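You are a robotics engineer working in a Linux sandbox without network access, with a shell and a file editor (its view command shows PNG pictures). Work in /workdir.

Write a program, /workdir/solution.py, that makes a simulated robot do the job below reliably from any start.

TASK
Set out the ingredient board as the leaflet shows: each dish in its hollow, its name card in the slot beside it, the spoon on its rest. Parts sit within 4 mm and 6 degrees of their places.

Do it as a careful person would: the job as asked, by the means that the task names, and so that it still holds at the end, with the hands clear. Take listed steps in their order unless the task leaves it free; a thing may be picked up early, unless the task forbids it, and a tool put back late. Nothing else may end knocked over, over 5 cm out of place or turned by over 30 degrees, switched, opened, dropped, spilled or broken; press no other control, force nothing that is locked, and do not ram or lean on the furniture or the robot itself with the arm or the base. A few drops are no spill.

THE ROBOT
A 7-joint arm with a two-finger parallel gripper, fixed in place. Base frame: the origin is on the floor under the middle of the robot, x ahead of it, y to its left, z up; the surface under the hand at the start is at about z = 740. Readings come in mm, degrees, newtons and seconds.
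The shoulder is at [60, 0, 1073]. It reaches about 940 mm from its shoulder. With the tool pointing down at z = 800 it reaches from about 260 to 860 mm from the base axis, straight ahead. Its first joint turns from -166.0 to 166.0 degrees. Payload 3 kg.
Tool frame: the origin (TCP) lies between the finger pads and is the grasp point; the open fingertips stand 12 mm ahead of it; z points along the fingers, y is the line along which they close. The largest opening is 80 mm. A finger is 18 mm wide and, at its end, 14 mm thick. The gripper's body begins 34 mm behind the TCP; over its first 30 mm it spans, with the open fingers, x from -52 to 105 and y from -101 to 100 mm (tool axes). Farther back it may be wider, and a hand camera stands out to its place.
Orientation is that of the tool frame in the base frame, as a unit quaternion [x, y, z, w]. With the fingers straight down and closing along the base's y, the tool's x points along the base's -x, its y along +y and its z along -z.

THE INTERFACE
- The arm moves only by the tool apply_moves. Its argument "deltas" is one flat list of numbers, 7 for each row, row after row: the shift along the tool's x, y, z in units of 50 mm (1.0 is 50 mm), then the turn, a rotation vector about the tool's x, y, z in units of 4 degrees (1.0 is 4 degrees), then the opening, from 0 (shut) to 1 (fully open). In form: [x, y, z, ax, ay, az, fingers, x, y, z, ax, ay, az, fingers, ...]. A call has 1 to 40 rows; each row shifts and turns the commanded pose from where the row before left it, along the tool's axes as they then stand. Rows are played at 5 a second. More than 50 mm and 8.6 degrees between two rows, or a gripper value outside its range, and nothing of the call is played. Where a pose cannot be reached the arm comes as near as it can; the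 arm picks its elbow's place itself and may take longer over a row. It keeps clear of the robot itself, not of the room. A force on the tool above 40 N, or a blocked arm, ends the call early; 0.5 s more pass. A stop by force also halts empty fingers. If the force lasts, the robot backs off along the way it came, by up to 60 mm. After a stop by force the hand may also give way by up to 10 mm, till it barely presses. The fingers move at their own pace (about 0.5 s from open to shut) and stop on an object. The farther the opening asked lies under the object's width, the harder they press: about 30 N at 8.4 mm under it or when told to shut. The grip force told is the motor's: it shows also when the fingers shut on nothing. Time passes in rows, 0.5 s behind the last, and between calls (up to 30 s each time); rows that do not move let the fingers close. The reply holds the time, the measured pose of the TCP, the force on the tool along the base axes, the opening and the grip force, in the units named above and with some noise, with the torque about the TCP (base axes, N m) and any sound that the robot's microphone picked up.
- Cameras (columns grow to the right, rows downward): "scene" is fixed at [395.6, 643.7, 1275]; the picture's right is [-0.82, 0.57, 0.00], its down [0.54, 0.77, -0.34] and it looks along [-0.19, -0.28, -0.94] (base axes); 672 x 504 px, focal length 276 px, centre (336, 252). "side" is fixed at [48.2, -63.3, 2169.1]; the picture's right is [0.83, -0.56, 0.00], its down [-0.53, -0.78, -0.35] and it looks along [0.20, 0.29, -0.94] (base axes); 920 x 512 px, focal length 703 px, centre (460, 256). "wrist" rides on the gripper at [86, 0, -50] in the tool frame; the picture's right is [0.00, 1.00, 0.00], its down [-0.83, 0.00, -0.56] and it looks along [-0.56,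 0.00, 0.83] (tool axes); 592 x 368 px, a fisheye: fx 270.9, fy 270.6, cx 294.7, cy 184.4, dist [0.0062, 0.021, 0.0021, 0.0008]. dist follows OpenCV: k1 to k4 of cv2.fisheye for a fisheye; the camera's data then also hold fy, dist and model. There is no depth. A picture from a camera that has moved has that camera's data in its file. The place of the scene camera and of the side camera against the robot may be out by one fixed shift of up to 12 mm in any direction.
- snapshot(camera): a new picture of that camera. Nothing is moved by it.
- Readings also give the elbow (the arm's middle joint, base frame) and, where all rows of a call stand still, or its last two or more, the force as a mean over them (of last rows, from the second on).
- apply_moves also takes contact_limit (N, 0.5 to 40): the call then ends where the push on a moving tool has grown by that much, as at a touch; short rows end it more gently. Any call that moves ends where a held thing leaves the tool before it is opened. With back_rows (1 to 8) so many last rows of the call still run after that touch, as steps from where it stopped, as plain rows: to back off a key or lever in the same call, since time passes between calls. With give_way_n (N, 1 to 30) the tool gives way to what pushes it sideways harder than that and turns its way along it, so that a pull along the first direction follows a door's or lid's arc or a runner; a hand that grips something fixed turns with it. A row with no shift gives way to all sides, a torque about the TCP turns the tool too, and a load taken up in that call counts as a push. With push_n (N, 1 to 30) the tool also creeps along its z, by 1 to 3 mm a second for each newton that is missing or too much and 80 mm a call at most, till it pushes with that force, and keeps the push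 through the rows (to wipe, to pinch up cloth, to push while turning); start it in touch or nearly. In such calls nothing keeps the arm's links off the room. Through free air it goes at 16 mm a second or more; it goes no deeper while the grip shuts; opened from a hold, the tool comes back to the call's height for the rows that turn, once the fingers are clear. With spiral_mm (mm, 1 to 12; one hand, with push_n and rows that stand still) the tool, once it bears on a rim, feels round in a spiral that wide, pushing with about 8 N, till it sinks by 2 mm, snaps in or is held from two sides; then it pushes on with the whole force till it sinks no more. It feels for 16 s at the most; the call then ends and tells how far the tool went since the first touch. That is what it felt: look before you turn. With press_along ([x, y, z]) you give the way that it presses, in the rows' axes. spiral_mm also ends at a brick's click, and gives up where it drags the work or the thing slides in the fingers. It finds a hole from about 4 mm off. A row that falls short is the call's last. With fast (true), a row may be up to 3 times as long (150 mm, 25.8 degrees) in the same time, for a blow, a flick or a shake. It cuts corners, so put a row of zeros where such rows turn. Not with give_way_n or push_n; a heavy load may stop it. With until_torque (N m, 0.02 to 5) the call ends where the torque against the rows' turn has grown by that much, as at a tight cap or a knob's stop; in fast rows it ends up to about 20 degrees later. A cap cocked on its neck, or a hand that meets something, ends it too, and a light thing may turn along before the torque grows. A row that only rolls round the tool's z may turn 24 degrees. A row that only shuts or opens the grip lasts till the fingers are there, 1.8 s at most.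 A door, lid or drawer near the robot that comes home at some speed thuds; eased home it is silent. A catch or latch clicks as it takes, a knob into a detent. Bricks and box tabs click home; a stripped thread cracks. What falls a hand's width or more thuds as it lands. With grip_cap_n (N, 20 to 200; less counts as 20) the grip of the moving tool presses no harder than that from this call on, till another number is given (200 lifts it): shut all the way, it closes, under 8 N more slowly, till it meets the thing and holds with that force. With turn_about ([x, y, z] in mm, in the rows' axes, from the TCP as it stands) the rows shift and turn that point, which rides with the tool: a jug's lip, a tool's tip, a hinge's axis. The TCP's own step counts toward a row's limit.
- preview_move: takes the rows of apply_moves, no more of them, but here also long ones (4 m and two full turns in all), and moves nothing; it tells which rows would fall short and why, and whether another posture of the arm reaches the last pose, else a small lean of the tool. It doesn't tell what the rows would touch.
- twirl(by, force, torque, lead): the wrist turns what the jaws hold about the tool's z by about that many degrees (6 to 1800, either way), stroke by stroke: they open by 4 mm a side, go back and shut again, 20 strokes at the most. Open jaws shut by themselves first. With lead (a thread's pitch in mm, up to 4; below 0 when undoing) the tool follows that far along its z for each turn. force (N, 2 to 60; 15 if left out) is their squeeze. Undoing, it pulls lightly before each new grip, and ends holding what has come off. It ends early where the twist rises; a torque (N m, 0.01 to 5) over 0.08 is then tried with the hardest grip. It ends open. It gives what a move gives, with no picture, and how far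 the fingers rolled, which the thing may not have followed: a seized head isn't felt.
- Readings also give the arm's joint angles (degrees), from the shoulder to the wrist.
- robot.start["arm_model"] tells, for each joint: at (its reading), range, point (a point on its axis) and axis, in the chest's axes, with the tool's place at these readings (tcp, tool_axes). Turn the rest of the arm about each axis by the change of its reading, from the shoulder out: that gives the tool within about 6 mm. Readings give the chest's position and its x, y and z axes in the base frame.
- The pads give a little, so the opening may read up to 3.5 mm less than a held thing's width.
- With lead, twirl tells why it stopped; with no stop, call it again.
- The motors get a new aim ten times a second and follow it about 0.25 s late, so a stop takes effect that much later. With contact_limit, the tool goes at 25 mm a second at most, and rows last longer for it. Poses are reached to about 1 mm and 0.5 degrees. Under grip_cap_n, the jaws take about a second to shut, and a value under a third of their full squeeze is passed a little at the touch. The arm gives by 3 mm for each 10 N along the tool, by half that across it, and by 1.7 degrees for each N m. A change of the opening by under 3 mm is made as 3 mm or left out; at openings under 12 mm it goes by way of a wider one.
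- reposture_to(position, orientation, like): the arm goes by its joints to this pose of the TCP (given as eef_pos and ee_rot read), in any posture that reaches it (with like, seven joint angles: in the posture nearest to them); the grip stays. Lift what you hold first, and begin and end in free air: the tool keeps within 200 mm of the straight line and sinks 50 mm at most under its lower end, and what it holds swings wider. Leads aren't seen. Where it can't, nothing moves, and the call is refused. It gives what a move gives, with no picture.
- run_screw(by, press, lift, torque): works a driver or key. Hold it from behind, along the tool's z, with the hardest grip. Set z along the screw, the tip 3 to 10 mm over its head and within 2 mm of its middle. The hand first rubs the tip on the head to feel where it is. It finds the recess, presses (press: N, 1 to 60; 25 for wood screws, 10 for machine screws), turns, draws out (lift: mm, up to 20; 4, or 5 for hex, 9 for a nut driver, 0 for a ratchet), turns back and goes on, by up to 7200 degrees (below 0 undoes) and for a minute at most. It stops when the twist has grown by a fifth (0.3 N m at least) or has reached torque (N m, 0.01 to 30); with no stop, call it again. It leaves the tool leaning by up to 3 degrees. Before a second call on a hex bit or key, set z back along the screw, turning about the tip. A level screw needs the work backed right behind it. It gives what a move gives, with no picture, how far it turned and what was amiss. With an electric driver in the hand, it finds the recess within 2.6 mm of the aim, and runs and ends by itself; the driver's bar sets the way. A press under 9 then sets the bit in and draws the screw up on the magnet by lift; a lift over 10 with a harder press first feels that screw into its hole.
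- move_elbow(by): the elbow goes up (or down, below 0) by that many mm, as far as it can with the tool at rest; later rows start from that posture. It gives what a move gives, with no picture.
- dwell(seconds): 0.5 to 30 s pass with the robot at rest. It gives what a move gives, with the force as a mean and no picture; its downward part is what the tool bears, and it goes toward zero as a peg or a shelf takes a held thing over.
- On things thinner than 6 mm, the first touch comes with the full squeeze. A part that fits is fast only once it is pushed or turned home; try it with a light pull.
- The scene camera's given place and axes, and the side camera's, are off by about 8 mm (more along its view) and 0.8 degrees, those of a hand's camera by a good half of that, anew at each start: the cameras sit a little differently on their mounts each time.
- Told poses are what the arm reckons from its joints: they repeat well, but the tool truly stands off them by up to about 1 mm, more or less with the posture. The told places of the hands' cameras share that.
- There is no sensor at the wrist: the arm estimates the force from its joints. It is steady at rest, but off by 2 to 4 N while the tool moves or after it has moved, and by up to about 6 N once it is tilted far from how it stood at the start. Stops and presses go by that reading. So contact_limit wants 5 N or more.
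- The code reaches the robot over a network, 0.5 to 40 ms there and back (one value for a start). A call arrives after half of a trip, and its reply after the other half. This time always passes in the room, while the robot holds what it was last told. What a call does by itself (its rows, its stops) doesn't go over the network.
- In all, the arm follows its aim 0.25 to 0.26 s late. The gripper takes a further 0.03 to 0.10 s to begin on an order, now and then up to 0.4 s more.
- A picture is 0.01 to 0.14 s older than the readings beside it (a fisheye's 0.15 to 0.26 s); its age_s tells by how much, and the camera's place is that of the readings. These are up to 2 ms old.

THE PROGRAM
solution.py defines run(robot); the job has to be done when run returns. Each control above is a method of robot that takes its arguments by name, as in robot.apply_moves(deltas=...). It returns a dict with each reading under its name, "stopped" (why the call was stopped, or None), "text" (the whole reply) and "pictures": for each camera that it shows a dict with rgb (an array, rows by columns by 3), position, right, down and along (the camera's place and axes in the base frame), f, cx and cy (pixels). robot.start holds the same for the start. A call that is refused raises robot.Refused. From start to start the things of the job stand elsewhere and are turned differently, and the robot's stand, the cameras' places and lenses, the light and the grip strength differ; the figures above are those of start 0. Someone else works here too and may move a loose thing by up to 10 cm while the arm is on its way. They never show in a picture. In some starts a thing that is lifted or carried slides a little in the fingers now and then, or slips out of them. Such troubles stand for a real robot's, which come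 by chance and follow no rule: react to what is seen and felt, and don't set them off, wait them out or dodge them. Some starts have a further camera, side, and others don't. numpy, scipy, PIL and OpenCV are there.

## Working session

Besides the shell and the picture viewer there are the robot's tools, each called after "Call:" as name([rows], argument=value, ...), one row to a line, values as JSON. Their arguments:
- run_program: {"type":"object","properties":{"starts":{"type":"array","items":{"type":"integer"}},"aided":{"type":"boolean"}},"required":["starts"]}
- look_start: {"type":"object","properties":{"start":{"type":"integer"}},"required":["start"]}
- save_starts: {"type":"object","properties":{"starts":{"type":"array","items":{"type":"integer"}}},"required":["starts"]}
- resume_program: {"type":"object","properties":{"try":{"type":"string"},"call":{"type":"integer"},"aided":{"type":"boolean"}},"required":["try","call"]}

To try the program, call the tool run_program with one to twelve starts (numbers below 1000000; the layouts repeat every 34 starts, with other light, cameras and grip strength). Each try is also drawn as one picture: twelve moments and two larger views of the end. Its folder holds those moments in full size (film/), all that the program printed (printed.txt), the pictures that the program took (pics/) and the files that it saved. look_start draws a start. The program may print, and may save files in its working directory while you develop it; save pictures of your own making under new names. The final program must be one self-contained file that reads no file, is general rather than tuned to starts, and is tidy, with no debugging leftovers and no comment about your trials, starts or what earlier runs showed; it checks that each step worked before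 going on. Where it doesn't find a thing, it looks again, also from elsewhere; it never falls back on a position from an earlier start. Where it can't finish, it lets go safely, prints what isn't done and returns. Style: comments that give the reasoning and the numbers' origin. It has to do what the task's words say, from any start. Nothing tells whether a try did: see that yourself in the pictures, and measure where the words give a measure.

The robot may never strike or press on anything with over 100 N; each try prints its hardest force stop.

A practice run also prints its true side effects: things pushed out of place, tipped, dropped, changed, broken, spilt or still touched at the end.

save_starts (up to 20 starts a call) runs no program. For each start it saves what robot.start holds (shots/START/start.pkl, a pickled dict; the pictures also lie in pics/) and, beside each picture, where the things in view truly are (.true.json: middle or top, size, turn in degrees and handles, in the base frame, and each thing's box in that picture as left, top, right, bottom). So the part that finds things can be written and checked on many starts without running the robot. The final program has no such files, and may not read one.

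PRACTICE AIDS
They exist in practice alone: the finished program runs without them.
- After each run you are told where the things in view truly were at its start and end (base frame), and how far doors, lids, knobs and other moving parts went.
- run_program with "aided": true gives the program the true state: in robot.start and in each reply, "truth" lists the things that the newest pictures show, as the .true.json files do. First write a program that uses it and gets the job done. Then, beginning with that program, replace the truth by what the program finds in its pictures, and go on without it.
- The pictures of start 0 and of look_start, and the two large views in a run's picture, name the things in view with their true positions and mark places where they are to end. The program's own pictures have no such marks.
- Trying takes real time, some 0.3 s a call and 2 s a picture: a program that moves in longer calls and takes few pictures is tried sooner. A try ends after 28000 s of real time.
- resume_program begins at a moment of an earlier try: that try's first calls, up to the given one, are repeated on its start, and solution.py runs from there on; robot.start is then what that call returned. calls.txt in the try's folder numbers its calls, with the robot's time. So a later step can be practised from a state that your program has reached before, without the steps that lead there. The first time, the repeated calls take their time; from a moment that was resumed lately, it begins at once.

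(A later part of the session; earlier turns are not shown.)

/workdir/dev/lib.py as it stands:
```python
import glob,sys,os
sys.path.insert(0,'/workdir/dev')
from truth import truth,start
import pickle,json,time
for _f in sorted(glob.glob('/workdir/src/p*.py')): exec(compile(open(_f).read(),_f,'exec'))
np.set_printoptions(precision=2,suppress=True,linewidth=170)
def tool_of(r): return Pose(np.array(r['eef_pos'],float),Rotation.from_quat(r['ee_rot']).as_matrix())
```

```bash
cd /workdir; cat src/p4a_board.py src/p4b_outline.py
```

```text
# ---------------------------------------------------------------------------------------------
# Seeing the board and the leaflet
# ---------------------------------------------------------------------------------------------

def rough_board(views):
    """The board to within some 15 mm and 5 degrees, but for a half turn: the red-brown oblong."""
    step = 10.0
    frame = upright([450.0, 0.0, BOARD_Z])
    evidence = 0.0
    for view in views:
        rgb, seen = view.plan(frame, 700, 1100, step, cv2.GaussianBlur(view.rgb, (0, 0), 1.0))
        hue = hues(rgb)
        # About 0.28 on the board and near 0 on the yellower trays, the table and the arm. Dark
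        # cupboards are as red as the board, so what is very dark is left out.
        redness = hue[..., 0] - 0.5 * hue[..., 1]
        lit = rgb.max(-1) > 50
        evidence = evidence + seen * np.where(lit, np.clip((redness - 0.13) / 0.08, -0.4, 1), -0.2)
    evidence = np.asarray(evidence / len(views), np.float32)
    grid = plan_grid(320, 320, step)
    best = (-np.inf, None)
    for yaw in range(0, 180, 3):
        outside = (np.abs(grid @ turn(UP * yaw))[..., :2] - BOARD_HALF).max(-1)
        kernel = np.clip(-outside / step, -1, 1) * (outside < 40)
        score = cv2.filter2D(evidence, -1, (kernel / (kernel > 0).sum()).astype(np.float32),
                             borderType=cv2.BORDER_CONSTANT)
        if score.max() > best[0]:
            best = (score.max(), upright(frame.point(plan_point(score.shape, peak(score), step)), yaw))
    return best[1]


def darkness(red, size):
    """How much darker than its surroundings a mark narrower than size pixels is, from 0 to 1."""
    around = ndimage.uniform_filter(ndimage.grey_closing(ndimage.gaussian_filter(red, 1), size), 5)
    return 1.0 - red / np.maximum(around, 1.0)


def match_slots(view, rough):
    """The board's pose near a rough one by its pattern of slots, which also tells its front."""
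    step = 2.0
    rgb, seen = view.plan(rough, 340, 290, step)
    dark = darkness(rgb[..., 0], (7, 1)) * ndimage.binary_erosion(seen, iterations=4)
    bars = ndimage.uniform_filter(dark, (2, 22))
    # A bar counts only if it ends: long dark edges do not. The spread allows for the scale being
    # a few percent out before the camera is calibrated.
    bars -= 0.5 * (np.roll(bars, 26, 1) + np.roll(bars, -26, 1))
    bars = ndimage.gaussian_filter(ndimage.maximum_filter(np.clip(bars, 0, 0.3), 5), 1.5)
    shifts = plan_grid(100, 100, step)
    best = (-np.inf, None)
    for yaw in np.concatenate([np.arange(-10, 10.1), np.arange(170, 190.1)]):
        score = 0.0
        for x, y in SLOTS.values():
            place = (shifts + turn(UP * yaw) @ [x, y, 0.0]) / step
            score = score + ndimage.map_coordinates(
                bars, [place[..., 1] + bars.shape[0] // 2, place[..., 0] + bars.shape[1] // 2], order=1)
        if score.max() > best[0]:
            best = (score.max(), rough @ upright(shifts[peak(score)], yaw))
    return best[1]


def slot_frame(board, name):
    return board @ upright([*SLOTS[name], 0.0])


def slot_ends(view, slot, search):
    """The pixels of the two ends of an empty slot within search mm of a frame, or None."""
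    step = 0.25
    rgb, seen = view.plan(slot, SLOT_LENGTH / 2 + search + 4, search + 7, step)
    dark = darkness(rgb[..., 0], (41, 1))
    bar = ndimage.uniform_filter(dark, (14, 192), mode="constant")
    mid, reach = np.array(dark.shape) // 2, int(search / step)
    window = bar[mid[0] - reach:mid[0] + reach + 1, mid[1] - reach:mid[1] + reach + 1]
    row, col = mid - reach + peak(window)
    if window.max() < 0.25 or not seen[row - 20:row + 21, col - 108:col + 109].all():
        return None
    across = []                  # the dark line's middle in the slot's left and right half
    for start in (col - 84, col):
        profile = dark[row - 20:row + 21, start:start + 84].mean(1)
        weight = np.clip(profile - profile.min() - 0.35 * np.ptp(profile), 0, None)
        across.append(row - 20 + np.average(np.arange(41), weights=weight + 1e-9))
    along = dark[row - 6:row + 7].mean(0)
    half = np.median(along[col - 80:col + 80]) / 2
    ends = []
    for way in (-1, 1):
        k = col + 70 * way
        while 0 < k < len(along) - 1 and along[k] > half:
            k += way
        ends.append(k - way * (half - along[k]) / max(along[k - way] - along[k], 1e-3))
    if abs((ends[1] - ends[0]) * step - SLOT_LENGTH) > 3.5:
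        return None
    slope = (across[1] - across[0]) / 84
    return view.project(slot.point([plan_point(dark.shape, (np.mean(across) + slope * (k - col), k), step)
                                    for k in ends]))


def fit_board(views, board, mount=None, names=NAMES, searches=(12, 5, 3)):
    """Fit the board, and the hand camera's mount error unless it is given, to the slots seen.

    Returns the board, the mount error and how many sightings of slots agree with the two.
    """
    calibrate = mount is None
    mount = np.zeros(6) if calibrate else mount
    ends = np.array([[-SLOT_LENGTH / 2, 0, 0], [SLOT_LENGTH / 2, 0, 0]])
    agreeing = 0
    for search in searches:
        sightings = [(view, name, slot_ends(view.mount(mount), slot_frame(board, name), search))
                     for view in views for name in names]
        sightings = [s for s in sightings if s[2] is not None]
        if len(sightings) < 2:
            return board, mount, 0

        def unpack(x):
            return board.nudged([x[0], x[1], x[3] * calibrate, 0, 0, x[2]]), mount + x[4:] * calibrate

        def misses(x):
            pose, error = unpack(x)
            pixels = [view.project(slot_frame(pose, name).point(ends), view.told.nudged(error)) - found
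                      for view, name, found in sightings]
            # Weak pulls, scaled to 0.2 px of picture noise, keep what the views leave open near the
            # told values: 1.5 mm in the board's height, 6 mm and 0.5 degrees in the mount.
            return np.concatenate([np.ravel(pixels), [0.13 * (pose.p[2] - BOARD_Z)],
                                   error * np.repeat([0.03, 0.4], 3), 1e-3 * x])

        fit = least_squares(misses, np.zeros(10), loss="soft_l1", f_scale=0.5)
        board, mount = unpack(fit.x)
        agreeing = int((np.abs(fit.fun[:4 * len(sightings)]).reshape(-1, 4).max(1) < 1.5).sum())
    for view in views:
        view.mount(mount)
    return board, mount, agreeing


def leaflet_frame(foot, yaw):
    """The sheet's frame: x along its foot from the left, y up the sheet, z toward the reader."""
    return upright(at_height(foot, TRAY_Z), yaw) @ Pose(np.zeros(3), turn([90 - LEAFLET_LEAN, 0, 0]))


def find_leaflet(view, table):
    """The leaflet's frame behind the board, by its dark pictures on white paper, or None."""
    inside, outside = [], []
    for left, right, bottom, top in LEAFLET_PANELS:
        for t in np.linspace(0.1, 0.9, 5):
            x, y = left + t * (right - left), bottom + t * (top - bottom)
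            for edge, out in (((x, bottom), (0, -1)), ((x, top), (0, 1)),
                              ((left, y), (-1, 0)), ((right, y), (1, 0))):
                inside.append([*(np.array(edge) - 4.0 * np.array(out)), 0.0])
                outside.append([*(np.array(edge) + 4.0 * np.array(out)), 0.0])
    pairs = np.array([inside, outside])
    shade = np.log(cv2.GaussianBlur(view.rgb[..., 2], (0, 0), 1.0) + 8.0)

    def contrast(feet, yaw):
        points = leaflet_frame(np.zeros(3), table.yaw + yaw).point(pairs)
        values, seen = view.sample(points + (table.point(feet) * [1, 1, 0])[:, None, None], shade)
        return (np.clip(values[:, 1] - values[:, 0], -0.3, 0.8) * seen.all(1)).mean(-1)

    best, around = (-np.inf, None, None), (np.array([-210.0, 260.0, 0.0]), 0.0)
    for half_x, half_y, step, yaws in ((160, 130, 7.0, np.arange(-24, 25, 2.0)),
                                       (8, 8, 1.0, np.arange(-2, 2.1, 0.5))):
        feet = plan_grid(half_x, half_y, step).reshape(-1, 3) + around[0]
        for yaw in yaws + around[1]:
            score = contrast(feet, yaw)
            if score.max() > best[0]:
                best = (score.max(), feet[score.argmax()], yaw)
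        around = best[1:]
    return leaflet_frame(table.point(best[1]), table.yaw + best[2]) if best[0] > 0.35 else None



# ---------------------------------------------------------------------------------------------
# Seeing the loose things: a rough place from a plan view, then a fit of the outline
# ---------------------------------------------------------------------------------------------

def likeness(hue, first, second, tolerance):
    """1 for a hue on the line between two hues, falling off over the tolerance beside it."""
    first, way = np.array(first, np.float32), np.subtract(second, first, dtype=np.float32)
    along = np.clip((hue - first) @ way / max(way @ way, 1e-9), 0, 1)
    apart = np.linalg.norm(hue - first - along[..., None] * way, axis=-1)
    return (1.0 / (1.0 + (apart / tolerance) ** 4)).astype(np.float32)


def merged_plan(views, images, frame, half, step):
    """The mean of the views' images, laid onto a frame's xy plane; 0 where no view sees it."""
    plans = [view.plan(frame, *half, step, image) for view, image in zip(views, images)]
    count = sum(seen.astype(np.float32) for _, seen in plans)
    return sum(values * seen for values, seen in plans) / np.maximum(count, 1)


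def matched(plan, inside, outside):
    """The plan's mean under one mask less its mean under another, at each place."""
    kernel = inside / inside.sum() - outside / max(outside.sum(), 1)
    return cv2.filter2D(plan, -1, kernel.astype(np.float32), borderType=cv2.BORDER_CONSTANT)


def best_places(scores, yaws, frame, step, count):
    """The highest peaks of score plans, one plan for each yaw, as poses at least 25 mm apart."""
    scores = np.asarray(scores)
    score, which = scores.max(0), scores.argmax(0)
    peaks = np.argwhere((score == ndimage.maximum_filter(score, int(50 / step))) & (score > 0))
    peaks = sorted(map(tuple, peaks), key=lambda index: -score[index])[:count]
    return [frame @ upright(plan_point(score.shape, index, step), yaws[which[index]]) for index in peaks]


def dark_line(profiles):
    """How clearly a dark line 3 mm wide lies at each place along brightness profiles."""
    smooth = ndimage.gaussian_filter1d(profiles, 0.6 / PROFILE_STEP, axis=1)
    side = int(3.0 / PROFILE_STEP)
    depth = np.minimum(np.roll(smooth, side, 1), np.roll(smooth, -side, 1)) - smooth
    return np.tanh(np.maximum(depth - 0.03, 0) / 0.45)


def colour_edge(profiles):
    """How clearly a colour ends, going outward, at each place along profiles of its likeness."""
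    return np.maximum(-ndimage.gaussian_filter1d(profiles, 0.8 / PROFILE_STEP, axis=1, order=1), -0.03) * 8.0


@dataclass
class Sighting:
    pose: Pose
    support: float               # the mean clearness of the outline where it is in view, 0 to 1
    share: float                 # of the outline that is in view


def fit_outline(thing, views, pose, spread, pivot=None, hidden=0.0):
    """Move a pose till the thing's outline lies best on what the views show.

    spread is how far the pose may be out: three shifts and three turns in the axes of pivot, which
    is the thing's own frame if left out. The outline's lowest part, up to hidden, is not used.
    Profiles are read across the outline once a round, and many small moves are scored on them.
    """
    pivot, spread = pivot or pose, np.asarray(spread, float)
    start, move, random = pivot.inverse() @ pose, np.zeros(6), np.random.default_rng(0)
    images = [thing.image(view) for view in views]
    places = np.arange(-18, 18.01, PROFILE_STEP)
    for scales in ((1.0, 1.0, 0.5, 0.25), (0.25, 0.12, 0.06), (0.06, 0.03, 0.015)):
        frame = pivot.nudged(move)
        pose, clearness, levers, total = frame @ start, [], [], 0
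        for view, image in zip(views, images):
            points, along, outward = thing.outline(pose.local(view.pose.p))
            used = points[:, 2] >= hidden
            points, along, outward = pose.point(points[used]), along[used] @ pose.R.T, outward[used] @ pose.R.T
            across = np.cross(along, points - view.pose.p)
            across *= (np.where((across * outward).sum(1) < 0, -1, 1) / np.linalg.norm(across, axis=1))[:, None]
            profiles, seen = view.sample(points[:, None] + places[:, None] * across[:, None], image)
            seen = ndimage.minimum_filter1d(seen, int(5 / PROFILE_STEP), axis=1)
            kept = seen[:, len(places) // 2]
            clearness.append((thing.edge(profiles) * seen)[kept])
            levers.append(np.hstack([across @ frame.R, np.radians(np.cross(points - frame.p, across) @ frame.R)])[kept])
            total += len(points)
        clearness, levers = np.concatenate(clearness), np.concatenate(levers)
        if len(levers) < 6:
            return Sighting(pose, 0.0, 0.0)
        change, rows = np.zeros(6), np.arange(len(levers))
        for scale in scales:
            trials = change + np.vstack([np.zeros(6), random.normal(size=(700, 6)) * spread * scale])
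            index = np.clip(trials @ levers.T, -15, 15) / PROFILE_STEP + len(places) // 2
            low, part = index.astype(int), index % 1
            support = (clearness[rows, low] * (1 - part) + clearness[rows, low + 1] * part).mean(1)
            best = np.argmax(support - 0.006 * (((move + trials) / np.maximum(spread, 1e-9)) ** 2).sum(1))
            change = trials[best]
        move = move + change
    return Sighting(pivot.nudged(move) @ start, float(support[best]), len(levers) / total)
```

```bash
cd /workdir; cat src/p5_things.py
```

```text
# ---------------------------------------------------------------------------------------------
# The things to be set out. Each has its frame in the middle of its foot, with z up.
# ---------------------------------------------------------------------------------------------

def box_gap(points, low, high):
    """The distance of points from a box; below 0 inside it."""
    beyond = np.maximum(np.asarray(low) - points, points - np.asarray(high))
    return np.linalg.norm(np.maximum(beyond, 0), axis=-1) + np.minimum(beyond.max(-1), 0)


def rolled(pose, angle, pivot):
    """A pose rolled about its own x, through a point this high over its foot."""
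    return pose @ Pose(UP * pivot, turn([angle, 0, 0])) @ upright(-UP * pivot)


class Dish:
    """Pinched by its rim, one finger inside: the large ones are wider than the gripper opens."""
    thickness, approach, release, drop = WALL, 24.0, 16.0, 0.0

    def __init__(self, name):
        self.name, self.label, self.size, self.pose = name, f"{name} dish", SIZES[name], None

    def place(self, board):
        return board @ upright([*HOLLOWS[self.name], -HOLLOW_DEPTH])

    def gap(self, points):
        q = self.pose.local(points)
        flat = np.stack([np.hypot(q[..., 0], q[..., 1]), q[..., 2]], -1)
        return box_gap(flat, (-np.inf, -np.inf), (self.size.radius, self.size.height))

    def holds(self):
        """(cost, the tool in the thing's frame). The TCP is 4 mm under the rim: 5 mm deeper the
        inner finger would meet the food."""
        pinch = np.array([self.size.radius - 2.7, 0.0, self.size.height - 4.0])
        return [(0.15 * abs(pitch), Pose(pinch, leaning(pointing_down(side, pitch), level(180), self.size.slope)))
                for side in (90, -90) for pitch in (0, 15, -15, 30)]

    def stances(self, pose, picking):
        """(cost, pose) for the poses that are as good as this one."""
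        return [(0.0, pose @ upright(np.zeros(3), yaw)) for yaw in range(0, 360, 10)]

    edge = staticmethod(dark_line)

    def image(self, view):
        return view.shade

    def outline(self, camera):
        """Points on the outline as a camera at this place sees it, its direction and its outside."""
        outward = np.array([level(angle) for angle in range(0, 360, 5)])
        return outward * self.size.line_radius + UP * self.size.line_height, np.cross(UP, outward), outward

    def colour_miss(self, views, pose):
        """How far the hue in the middle of a dish at this pose is from that of its food."""
        disc = plan_grid(30, 30, 3).reshape(-1, 3)
        disc = disc[np.linalg.norm(disc, axis=1) < 0.45 * self.size.radius] + UP * self.size.height / 2
        samples = np.concatenate([rgb[seen] for rgb, seen in (view.sample(pose.point(disc)) for view in views)])
        if len(samples) < 15:
            return np.inf
        return float(np.linalg.norm(hues(samples.mean(0)) - views[0].board_hue - FOOD_HUES[self.name]))

    def candidates(self, views, area, half):
        """Poses where there is food of this colour, in pieces, with a dark ring round it."""
        step, size = 2.5, self.size
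        radius = np.linalg.norm(plan_grid(70, 70, step), axis=-1)
        middle, apart = radius < 0.5 * size.radius, np.abs(radius - size.line_radius)
        dark = [np.minimum(cv2.morphologyEx(view.shade, cv2.MORPH_BLACKHAT, np.ones((9, 9))), 0.6) for view in views]
        rim, food = (area.shifted(UP * height) for height in (size.line_height, size.height / 2))
        ring = matched(merged_plan(views, dark, rim, half, step), apart < 2, (apart > 3.5) & (apart < 6.5))
        pieces = matched(merged_plan(views, dark, food, half, step), middle, 0 * middle)
        rgb = np.stack([matched(merged_plan(views, [view.rgb[..., k] for view in views], food, half, step),
                                middle, 0 * middle) for k in range(3)], -1)
        colour = likeness(hues(np.maximum(rgb, 0)) - views[0].board_hue, *[FOOD_HUES[self.name]] * 2, 0.13)
        return best_places([colour * (np.maximum(ring, 0) + 0.3 * np.minimum(pieces, 0.12))], [0], area, step, 3)


class Card:
    """Held by its faces. The hand may pitch in the card's plane to reach far."""
    thickness, approach, release, drop = CARD[1], 18.0, 6.5, 5.0

    def __init__(self, name):
        self.name, self.label, self.pose = name, f"{name} card", None

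    def place(self, board):
        return slot_frame(board, self.name).shifted(-UP * SLOT_DEPTH)

    def gap(self, points):
        return box_gap(self.pose.local(points), (-CARD[0] / 2, -CARD[1] / 2, 0), (CARD[0] / 2, CARD[1] / 2, CARD[2]))

    def holds(self):
        """With the TCP 5 mm under the top the whole pads bear. A hold higher up or off the middle
        leaves more room beside the dish and the leaflet."""
        return [(0.15 * abs(pitch) + 0.8 * (5 - depth) + 0.25 * abs(x),
                 Pose(np.array([x, 0.0, CARD[2] - depth]), pointing_down(0, pitch)))
                for depth in (5, -1) for x in (0, 13, -13) for pitch in (0, 10, -10, 20, -20, 30, 40, 48)]

    def stances(self, pose, picking):
        """A slot leaves a card 8 degrees of play. Let go at over 3.5, it would not stand upright."""
        rolls = (0, 2.5, -2.5, 5, -5) if picking else (0, 1.5, -1.5)
        return [((3.0 if picking else 6.0) * abs(roll), rolled(pose @ upright(np.zeros(3), yaw), roll, SLOT_DEPTH - 3 if picking else 2))
                for yaw in (0, 180) for roll in rolls]

    edge = staticmethod(colour_edge)

    def image(self, view):
        if self.name in CARD_HUES:
            return likeness(view.hue, *CARD_HUES[self.name])
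        # The black card: its top is grey and its faces are dark, both against lit wood.
        around = cv2.blur(cv2.dilate(cv2.blur(view.shade, (7, 7)), np.ones((25, 25))), (25, 25))
        grey = np.clip(-view.hue.sum(-1), -0.3, 0.5)
        black = np.clip((np.minimum(around - view.shade, 1.2) + 0.9 * grey - 0.55) / 0.4, 0, 1)
        return black * likeness(view.hue, (-0.28, -0.2), (-0.05, 0.1), 0.28)

    def outline(self, camera):
        """The card's edges that lie between a face turned to the camera and one turned away."""
        half, axes = np.array(CARD) / 2, np.eye(3)
        camera, rows = camera - UP * half[2], []
        for k, (i, j) in enumerate(((1, 2), (0, 2), (0, 1))):
            for a, b in ((1, 1), (1, -1), (-1, 1), (-1, -1)):
                if (a * camera[i] > half[i]) != (b * camera[j] > half[j]):
                    outward = a * axes[i] + b * axes[j]
                    # The short edges count thrice: seen edge-on, they alone fix where the card ends.
                    for t in np.linspace(-0.9, 0.9, 12) if k != 1 else (-0.2, 0.0, 0.2):
                        rows.append(((outward + t * axes[k] + UP) * half, axes[k], outward))
        return np.array(rows).transpose(1, 0, 2)

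    def colour_miss(self, views, pose):
        return 0.0                   # the outline is already that of its colour

    def candidates(self, views, area, half):
        """Upright poses, square to the table, whose upper part has the card's colour."""
        step = 2.0
        x, y = np.abs(plan_grid(40, 40, step)[..., :2]).transpose(2, 0, 1)
        plan = merged_plan(views, [self.image(view) for view in views], area.shifted(UP * (CARD[2] - 3)), half, step)
        score = matched(plan, (x < 22) & (y < 3), (x > 27) & (x < 36) & (y < 6))
        return best_places([score], [0], area, step, 4)


class Spoon:
    """Held across its handle, between the two forks that it lies in."""
    thickness, approach, release, drop = SPOON_HANDLE, 26.0, 16.0, 0.0

    def __init__(self):
        self.name, self.label, self.pose = "spoon", "spoon", None

    def place(self, board):
        return board @ upright([*REST, REST_RISE])

    def gap(self, points):
        half = SPOON_BOWL[2]
        return box_gap(self.pose.local(points), (-SPOON_HALF, -half, -10), (SPOON_HALF, half, SPOON_THICK + 2))

    def holds(self):
        """The fingers' lowest corners reach 3 mm under the handle, half way down to the tray."""
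        return [(0.15 * abs(pitch), Pose(np.array([-3.0, 0.0, fingertip_drop(pitch) - 3.0]), pointing_down(side, pitch)))
                for side in (0, 180) for pitch in (0, 10, -10, 20, -20, 30)]

    def stances(self, pose, picking):
        return [(0.0, pose)]

    edge = staticmethod(colour_edge)

    def image(self, view):
        return likeness(view.hue, *SPOON_HUES)

    def outline(self, camera):
        middle, length, width = SPOON_BOWL
        rows = [([x, side * SPOON_HANDLE / 2, SPOON_THICK / 2], level(0), level(90 * side))
                for x in np.linspace(-60, 24, 18) for side in (-1, 1)]
        rows += [([-SPOON_HALF, y, SPOON_THICK / 2], level(90), level(180)) for y in (-1.5, 0, 1.5)]
        for angle in range(-150, 151, 10):
            outward = level(angle) / [length, width, 1]
            rows.append((level(angle) * [length, width, 0] + [middle, 0, SPOON_THICK], np.cross(UP, outward), outward))
        return np.array(rows, float).transpose(1, 0, 2)

    def colour_miss(self, views, pose):
        return 0.0

    def candidates(self, views, area, half):
        step, yaws = 2.0, np.arange(0, 360, 6)
        plan = merged_plan(views, [self.image(view) for view in views], area.shifted(UP * 11), half, step)
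        scores = []
        for yaw in yaws:
            x, y = (plan_grid(72, 72, step) @ turn(UP * yaw))[..., :2].transpose(2, 0, 1)
            beyond = np.minimum(np.maximum(np.abs(x) - SPOON_HALF, np.abs(y) - SPOON_HANDLE / 2),
                                (np.hypot((x - SPOON_BOWL[0]) / SPOON_BOWL[1], y / SPOON_BOWL[2]) - 1) * SPOON_BOWL[2])
            scores.append(matched(plan, beyond < 0, (beyond > 3) & (beyond < 9)))
        return best_places(scores, yaws, area, step, 3)


def fingertip_drop(pitch):
    return FINGER_TIP * np.cos(np.radians(pitch)) + 9.0 * abs(np.sin(np.radians(pitch)))


# ---------------------------------------------------------------------------------------------
# Choosing how to hold a thing
# ---------------------------------------------------------------------------------------------

def box_points(low, high, spacing):
    axes = [np.linspace(a, b, int(np.ceil((b - a) / spacing)) + 1) for a, b in zip(low, high)]
    return np.stack(np.meshgrid(*axes), -1).reshape(-1, 3)


# The hand's underside and upper rim and the hand camera's housing, in the tool's axes. All that
# stands on the table is widest at its foot or open to above, so a hand that is clear at the end of
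# a straight descent is clear all the way.
HAND = np.concatenate([box_points((-52, -101, -34), (32, 101, -34), 10),
                       box_points((-52, -101, -126), (32, 101, -126), 45),
                       box_points((60, -25, -75), (105, 25, -30), 13)])


def finger_points(opening):
    return np.array([[x, side * (opening / 2 + y), z] for side in (-1, 1) for x in (-9, 0, 9)
                     for y, z in ((0, 12), (7, 12), (14, 12), (14, 3), (14, -2), (14.3, -6), (18.3, -10.6), (21.2, -15), (27, -24))])


class Planner:
    """Weighs tool poses by the arm's reach and by the room that the hand has."""

    def __init__(self, things):
        self.things, self.leaflet = things, None

    def clearance(self, tool, thing, opening):
        hand = tool.point(HAND)
        points = np.concatenate([hand, tool.point(finger_points(opening))])
        gaps = [hand[:, 2].min() - (BOARD_Z + 16)]  # the spoon rest stands that high
        gaps += [other.gap(points).min() for other in self.things if other is not thing
                 and other.pose is not None and np.linalg.norm(other.pose.p - tool.p) < 230]
        if self.leaflet is not None:
            gaps.append(box_gap(self.leaflet.local(points), (0, 0, -100), (*LEAFLET, 0)).min())
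        return min(gaps)

    def cost(self, tool, thing, opening):
        reach, roll = spare_reach(tool), spare_roll(tool)
        if reach < 1.5 or roll < 8:
            return np.inf
        gap = self.clearance(tool, thing, opening)
        cramped = max(0.0, 330 - np.linalg.norm((tool.p - WRIST_BACK * tool.R[:, 2] - SHOULDER)[:2]))
        return (max(0.0, 20 - reach) ** 2 / 15 + max(0.0, 50 - roll) ** 2 / 150 + cramped / 15
                + max(0.0, 14 - gap) ** 2 / 10 + 8 * max(0.0, 3 - gap))

    def best_stance(self, thing, pose, hold, picking, heading):
        """(cost, tool) for this hold on the thing at this pose, with little turning from heading."""
        options = []
        for cost, stance in thing.stances(pose if picking else pose.shifted(UP * thing.drop), picking):
            tool = stance @ hold
            cost += self.cost(tool, thing, thing.approach if picking else thing.release)
            options.append((cost + 0.01 * abs(attitude(tool)[0] - heading), tool))
        return min(options, key=lambda option: option[0])

    def grip(self, thing, place, heading):
        """The tool's pose for taking a thing in such a way that it can also be set in its place."""
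        options = []
        for cost, hold in thing.holds():
            picking, tool = self.best_stance(thing, thing.pose, hold, True, heading)
            placing, _ = self.best_stance(thing, place, hold, False, attitude(tool)[0])
            options.append((cost + picking + placing, tool, hold))
        cost, tool, hold = min(options, key=lambda option: option[0])
        if not np.isfinite(cost):
            raise Trouble(f"the {thing.label} is out of reach")
        return tool, hold
```

```bash
cd /workdir; cat dev/aided1.py dev/logs.py dev/show.py
```

```text
import pickle, json
TRAVEL_Z=885.0
def tname(t): return {'Dish':t.name+' portion dish','Card':t.name+' name card','Spoon':'pointing spoon'}[type(t).__name__]
class Spy:
    def __init__(s,robot):
        s.r=robot; s.start=robot.start; s.n=0; s.T={t['name']:t for t in robot.start['truth']}; s.tag=''; s.held=None; s.log=[]; s.Refused=robot.Refused; s.last=robot.start
    def __getattr__(s,k):
        f=getattr(s.r,k)
        def g(**kw):
            r=f(**kw); s.n+=1
            if 'eef_pos' in r: s.last=r
            for t in r.get('truth',[]):
                o=s.T.get(t['name']); s.T[t['name']]=t
                if o and t['name']!=s.held and (np.abs(np.subtract(o['centre'],t['centre'])).max()>2.5 or abs(o['tilt']-t['tilt'])>1):
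                    print('  !! call',s.n,s.tag,t['name'],'moved',o['centre'],o['yaw'],'->',t['centre'],t['yaw'],t['tilt'],'eef',s.last['eef_pos'])
            if r.get('stopped') and 'as much as was asked' not in str(r['stopped']): print('  stop call',s.n,s.tag,r['stopped'][:150])
            s.log.append(dict(n=s.n,k=k,tag=s.tag,held=s.held,T={a:dict(b) for a,b in s.T.items()},seen=[t['name'] for t in r.get('truth',[])],**{a:s.last[a] for a in ('eef_pos','ee_rot','gripper_width','force','clock','stopped','text')}))
            return r
        return g
def run(robot):
    spy=Spy(robot)
    try: job(spy)
    finally: pickle.dump(spy.log,open('log.pkl','wb'))
def job(spy):
    arm=Arm(spy)
    def look(tag):
        spy.tag=tag; return arm.look()
    def true(t):
        q=spy.T[tname(t)]; return upright([*q['centre'][:2],q['foot_top_z'][0]],q['yaw'] if not isinstance(t,Dish) else 0)
    def travel(goal,step=45):
        if arm.aim.p[2]<TRAVEL_Z-2: arm.go(Pose(at_height(arm.aim.p,TRAVEL_Z),arm.aim.R),step)
        arm.go(Pose(at_height(goal.p,max(goal.p[2],TRAVEL_Z)),goal.R),step)
        if goal.p[2]<TRAVEL_Z-1: arm.go(goal,step)
    st=spy.start
    rough=rough_board([View(p,arm.tool if c=='wrist' else None) for c,p in st['pictures'].items()])
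    def facing(b): return b if b.R[:,1]@level(bearing(b.p))>0 else b@upright(np.zeros(3),180)
    table=facing(rough)
    def stand(x,y,z,yaw,pitch): return within_reach(Pose(at_height(table.point([x,y,0]),z),pointing_down(table.yaw+90+yaw,pitch)))
    travel(stand(0,0,1000,0,34)); V=[look('board')]
    board=match_slots(V[0],rough); table=facing(board)
    for q in ((0,0,950,0,0),(-100,60,885,0,15),(0,0,980,70,20),(0,0,980,-70,20),(100,60,885,0,15)):
        travel(stand(*q)); V.append(look('board'))
    board,arm.mount,n=fit_board(V,board); table=facing(board)
    b=spy.T['ingredient board']; print('board',board.p.round(1),round(board.yaw,2),b['centre'],b['yaw'],arm.mount.round(2),n)
    spy.log[-1]['mount']=arm.mount; spy.log[-1]['board']=(board.p,board.R)
    travel(stand(0,100,990,0,-15)); leaf=find_leaflet(look('leaflet'),table); print('leaflet',leaf and table.local(leaf.p).round())
    D=[Dish(n) for n in NAMES]; C=[Card(n) for n in NAMES]; S=Spoon(); P=Planner(D+C+[S]); P.leaflet=leaf
    for q in ((370,60,985,0,34),(340,-110,960,0,12),(-340,-110,960,0,12),(-370,60,985,0,34)):
        travel(stand(*q)); look('survey')
    for t in P.things: t.pose=true(t)
    order=sorted(D,key=lambda d:(d.size is LARGE,-np.linalg.norm(d.place(board).p-SHOULDER)))+sorted(C,key=lambda d:-np.linalg.norm(d.place(board).p-SHOULDER))+[S]
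    for t in order:
      for attempt in range(3):
        try:
            for o in P.things: o.pose=true(o)
            for _ in range(3):
                grip,hold=P.grip(t,t.place(board),attitude(arm.aim)[0]); arm.opening=t.approach
                spy.tag='to '+t.label
                travel(Pose(at_height(grip.p,TRAVEL_Z),grip.R)); look('hover '+t.label)
                if np.linalg.norm(true(t).p-t.pose.p)<2:
                    arm.go(grip.shifted(UP*30)); look('near '+t.label)
                    if np.linalg.norm(true(t).p-t.pose.p)<2: break
                for o in P.things: o.pose=true(o)
            spy.tag='take '+t.label
            if arm.feel(grip): raise Trouble('touch at pick %.1f'%(arm.tool.p-grip.p)[2])
            spy.held=tname(t); arm.set_opening(0); w=arm.width
            def inhand():
                q=spy.T[tname(t)]; return arm.tool.local(q['centre']).round(0).tolist(),q['tilt']
            h0=inhand(); look('grip '+t.label)
            arm.go(Pose(at_height(grip.p,TRAVEL_Z),grip.R),20); look('lifted '+t.label); h1=inhand()
            _,goal=P.best_stance(t,t.place(board),hold,False,attitude(arm.aim)[0])
            spy.tag='carry '+t.label; travel(Pose(at_height(goal.p,TRAVEL_Z),goal.R),30); v=look('above '+t.label); h2=inhand()
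            if isinstance(t,Card):
                e=slot_ends(v,slot_frame(board,t.name),3)
                if e is None: print('  no slot')
                else:
                    sl=slot_frame(board,t.name); ends=np.array([[-SLOT_LENGTH/2,0,0],[SLOT_LENGTH/2,0,0]])
                    x=least_squares(lambda x:(v.project(sl.nudged([x[0],x[1],0,0,0,x[2]]).point(ends))-e).ravel(),np.zeros(3)).x
                    print('  slot off',x.round(2)); goal=goal.shifted(sl.R@[x[0],x[1],0])
            rise=18 if not isinstance(t,Card) else 12
            arm.go(goal.shifted(UP*rise),20); look('low '+t.label); h3=inhand()
            spy.tag='set '+t.label
            touch=arm.feel(goal.shifted(-UP*(3 if t.drop==0 else 0)),2.5); dz=(arm.tool.p-goal.p)[2]; h4=inhand()
            arm.set_opening(t.release); spy.held=None
            arm.go(Pose(at_height(arm.aim.p,TRAVEL_Z),arm.aim.R),20); arm.set_opening(50); look('placed '+t.label)
            q=spy.T[tname(t)]; err=t.place(board).local(at_height(q['centre'],q['foot_top_z'][0]))
            big=max(np.abs(np.subtract(h0[0],h[0])).max() for h in (h1,h2,h3,h4))>1.5 or max(h[1] for h in (h1,h2,h3))>2
            print(t.label,'w',w,'touch',touch,round(dz,1),'err',err.round(1),'tilt',q['tilt'],'t',spy.last['clock'],(h0,h1,h2,h3,h4) if big else '')
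            break
        except Trouble as e:
            print('TROUBLE',t.label,spy.tag,spy.n,e,spy.T[tname(t)]['centre'],spy.T[tname(t)]['tilt'],arm.tool.p,arm.width); spy.held=None
            arm.set_opening(t.approach); arm.go(Pose(at_height(arm.aim.p,TRAVEL_Z),arm.aim.R),20); look('trouble '+t.label)
            if spy.T[tname(t)]['tilt']>15: break
    for q in ((0,0,1000,0,34),(0,-60,930,0,10)):
        travel(stand(*q)); look('final')
from lib import *
def loadlog(run):
    L=pickle.load(open(f'/workdir/runs/{run}/log.pkl','rb'))
    files=sorted(glob.glob(f'/workdir/runs/{run}/pics/*_wrist.json'),key=lambda f:int(os.path.basename(f).split('_')[0]))[1:]
    for e,f in zip([e for e in L if e['k']=='snapshot'],files): e['file']=f
    return L
def getview(run,e,mount=None):
    j=json.load(open(e['file']))
    j['rgb']=cv2.imread(e['file'][:-4]+'png')[:,:,::-1]
    v=View(j,tool_of(e),e['gripper_width'])
    return v.mount(mount) if mount is not None else v
def mount_of(L): return [e['mount'] for e in L if 'mount' in e][-1]
def board_of(L): return Pose(*[e['board'] for e in L if 'board' in e][-1])
RUNS=['012_start0','013_start11','013_start4','013_start29','013_start28']
def tp(t): return upright([*t['centre'][:2],t['foot_top_z'][0]],t['yaw'])
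def tname(t): return {'Dish':t.name+' portion dish','Card':t.name+' name card','Spoon':'pointing spoon'}[type(t).__name__]
class Run:
    def __init__(s,run):
        s.name=run; s.L=loadlog(run); s.m=mount_of(s.L); s.B=board_of(s.L); s.snaps=[e for e in s.L if 'file' in e]
        s.table=s.B if s.B.R[:,1]@level(bearing(s.B.p))>0 else s.B@upright(np.zeros(3),180)
        v=getview(run,s.snaps[0],s.m); rgb,seen=v.plan(s.B,200,150,4); s.hue=np.median(hues(rgb[seen]),0)
    def view(s,e):
        v=getview(s.name,e,s.m); v.board_hue=np.float32(s.hue); return v
THINGS=[Dish(n) for n in NAMES]+[Card(n) for n in NAMES]+[Spoon()]
def draw(v,t,pose,col=(0,255,0),im=None):
    im=v.rgb.copy() if im is None else im
    for p in v.project(pose.point(t.outline(pose.local(v.pose.p))[0])):
        x,y=np.round(p).astype(int)
        if 0<=x<im.shape[1] and 0<=y<im.shape[0]: im[y,x]=col
    return im
from logs import *
def sheet(items,out,cols=3,sc=1.0):
    ims=[]
    for im,tag in items:
        im=np.ascontiguousarray(cv2.resize(np.clip(im,0,255).astype(np.uint8)[:,:,::-1],None,fx=sc,fy=sc,interpolation=cv2.INTER_CUBIC)); cv2.putText(im,tag,(4,14),0,0.45,(0,255,255),1); ims.append(im)
    h=max(i.shape[0] for i in ims); w=max(i.shape[1] for i in ims); W=np.zeros((-(-len(ims)//cols)*h,cols*w,3),np.uint8)
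    for k,i in enumerate(ims): W[k//cols*h:k//cols*h+i.shape[0],k%cols*w:k%cols*w+i.shape[1]]=i
    cv2.imwrite(out,W)
if __name__=='__main__':
    import re
    items=[]
    for a in sys.argv[1:]:
        run,pat=a.split(':')
        for e in loadlog(run):
            if e['k']=='snapshot' and re.search(pat,e['tag']): items.append((getview(run,e).rgb[::-1,::-1],f"{run} {e['n']} {e['tag']}"))
    sheet(items,'/workdir/v/s.png'); print(len(items))
```

```bash
cd /workdir; cat dev/lib.py dev/t18.py dev/t17.py dev/t14.py; ls runs runs/012_start0; cd dev; python show.py '012_start0:above'
```

```text
import glob,sys,os
sys.path.insert(0,'/workdir/dev')
from truth import truth,start
import pickle,json,time
for _f in sorted(glob.glob('/workdir/src/p*.py')): exec(compile(open(_f).read(),_f,'exec'))
np.set_printoptions(precision=2,suppress=True,linewidth=170)
def tool_of(r): return Pose(np.array(r['eef_pos'],float),Rotation.from_quat(r['ee_rot']).as_matrix())
from logs import *
from show import sheet
items=[]
for run in ('013_start11','013_start29','013_start28','013_start4'):
    R=Run(run)
    for t in THINGS[7:14]:
      for mode in ('above',):
        E=[e for e in R.snaps if e['tag']==mode+' '+t.label]
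        if not E: continue
        e=E[-1]; q=e['T'][tname(t)]; v=R.view(e); T=upright(np.array(q['centre'])-21*UP,q['yaw'])
        if T.local(v.pose.p)[0]<0: T=T@upright(np.zeros(3),180)
        px=v.project(T.point([[23,0,0],[23,0,42],[-23,0,42]])); x=int(px[0,0])
        im=np.clip(v.rgb*1.5,0,255)
        for p in px:
            if 0<=p[1]<368: im[int(round(p[1])),x-16:x-10]=(0,255,0)
        items.append((im[110:368,x-16:x+16][::-1,::-1],t.name[:6]))
sheet(items,'/workdir/v/s.png',27,2)
from logs import *
from show import sheet
import collections
S=collections.defaultdict(list); rng=np.random.default_rng(1); bad=[]
for run in RUNS:
    R=Run(run)
    for t in THINGS[7:14]:
      for mode in ('near','placed'):
        E=[e for e in R.snaps if e['tag']==mode+' '+t.label]
        if not E: continue
        e=E[-1]; q=e['T'][tname(t)]; T=tp(q)
        if q['tilt']>15: continue
        def obl(f):
            if f['T'][tname(t)]['centre']!=q['centre'] or f['held']==tname(t) or np.linalg.norm(np.subtract(f['eef_pos'],T.p))>260: return None
            c=T.local(R.view(f).pose.p)
            return f if 35<abs(c[1])<(110 if mode=='near' else 130) and 130<c[2] and abs(c[0])<130 and R.view(f).sample(T.point([[0,0,42],[23,0,42],[-23,0,42]]))[1].all() else None
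        O=[f for f in R.snaps if f['tag'].split()[0] in ('hover','placed','above','final') and obl(f)]
        if not O: continue
        V=[R.view(e),R.view(O[0])]
        g=T.nudged([*rng.normal(size=2)*1.5,0,0,0,rng.normal()*1.5]); sp=(3,2,0,0,0,3); piv=None
        if mode=='placed': g=t.place(R.B); sp=(1.5,0.5,2,6,6,1); piv=g.shifted(UP*5)
        s=fit_outline(t,V,g,sp,piv,hidden=16)
        d=T.local(s.pose.point(UP*21)); dy=wrap(2*(s.pose.yaw-T.yaw))/2
        S[mode].append([d[0],d[1],d[2]-21,dy,s.pose.tilt-q['tilt'],s.support,s.share])
        if max(abs(d[0]),abs(d[1]))>1.2 or abs(dy)>2 or abs(s.pose.tilt-q['tilt'])>2 or s.support<0.35 or q['tilt']>1:
            print(run,e['n'],e['tag'],d-21*UP,round(dy,1),round(s.pose.tilt,1),q['tilt'],round(s.support,2),round(s.share,2))
for k,a in S.items(): a=np.array(a); print(k,len(a),'mean',a.mean(0),'sd',a.std(0)[:5],'min',a.min(0)[5:])
from logs import *
for run in sys.argv[1:] or RUNS:
    R=Run(run); E=[e for e in R.snaps if e['tag']=='survey']; V=[R.view(e) for e in E]; print(run)
    area=upright(at_height(R.table.p,TRAY_Z),R.table.yaw)
    for t in THINGS:
        t0=time.time(); T=tp(E[-1]['T'][tname(t)]); out=''
        C=t.candidates(V,area,(600,260)); t1=time.time()
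        for c in C:
            sp={'Dish':(4,4,0,0,0,0),'Card':(4,6,0,0,0,4),'Spoon':(3,3,0,0,0,4)}[type(t).__name__]
            if isinstance(t,Spoon): c=c.shifted(UP*7)
            W=[v for v in V if np.linalg.norm((v.pose.p-c.p)[:2])<330] or V
            s=fit_outline(t,W,c,sp,hidden=13 if isinstance(t,Card) else 0)
            d=T.local(s.pose.p); ok=np.linalg.norm(d)<8
            out+=(' [%.0f→%.1f %.1f y%.1f'%(np.linalg.norm(c.p-T.p),d[0],d[1],wrap(s.pose.yaw-T.yaw)*(not isinstance(t,Dish))) if ok else ' [far')+' s%.2f/%.1f c%.2f]'%(s.support,s.share,t.colour_miss(W,s.pose))
        print('  %-14s'%t.label,'%.1f+%.1fs'%(t1-t0,time.time()-t1),out)
runs:
002_start1
004_start0
005_start0
006_start0
007_start0
008_start0
009_start0
010_start29
011_start0
012_start0
013_start11
013_start28
013_start29
013_start4

runs/012_start0:
calls.txt
film
film.png
log.pkl
pics
printed.txt
solution.py
15
```

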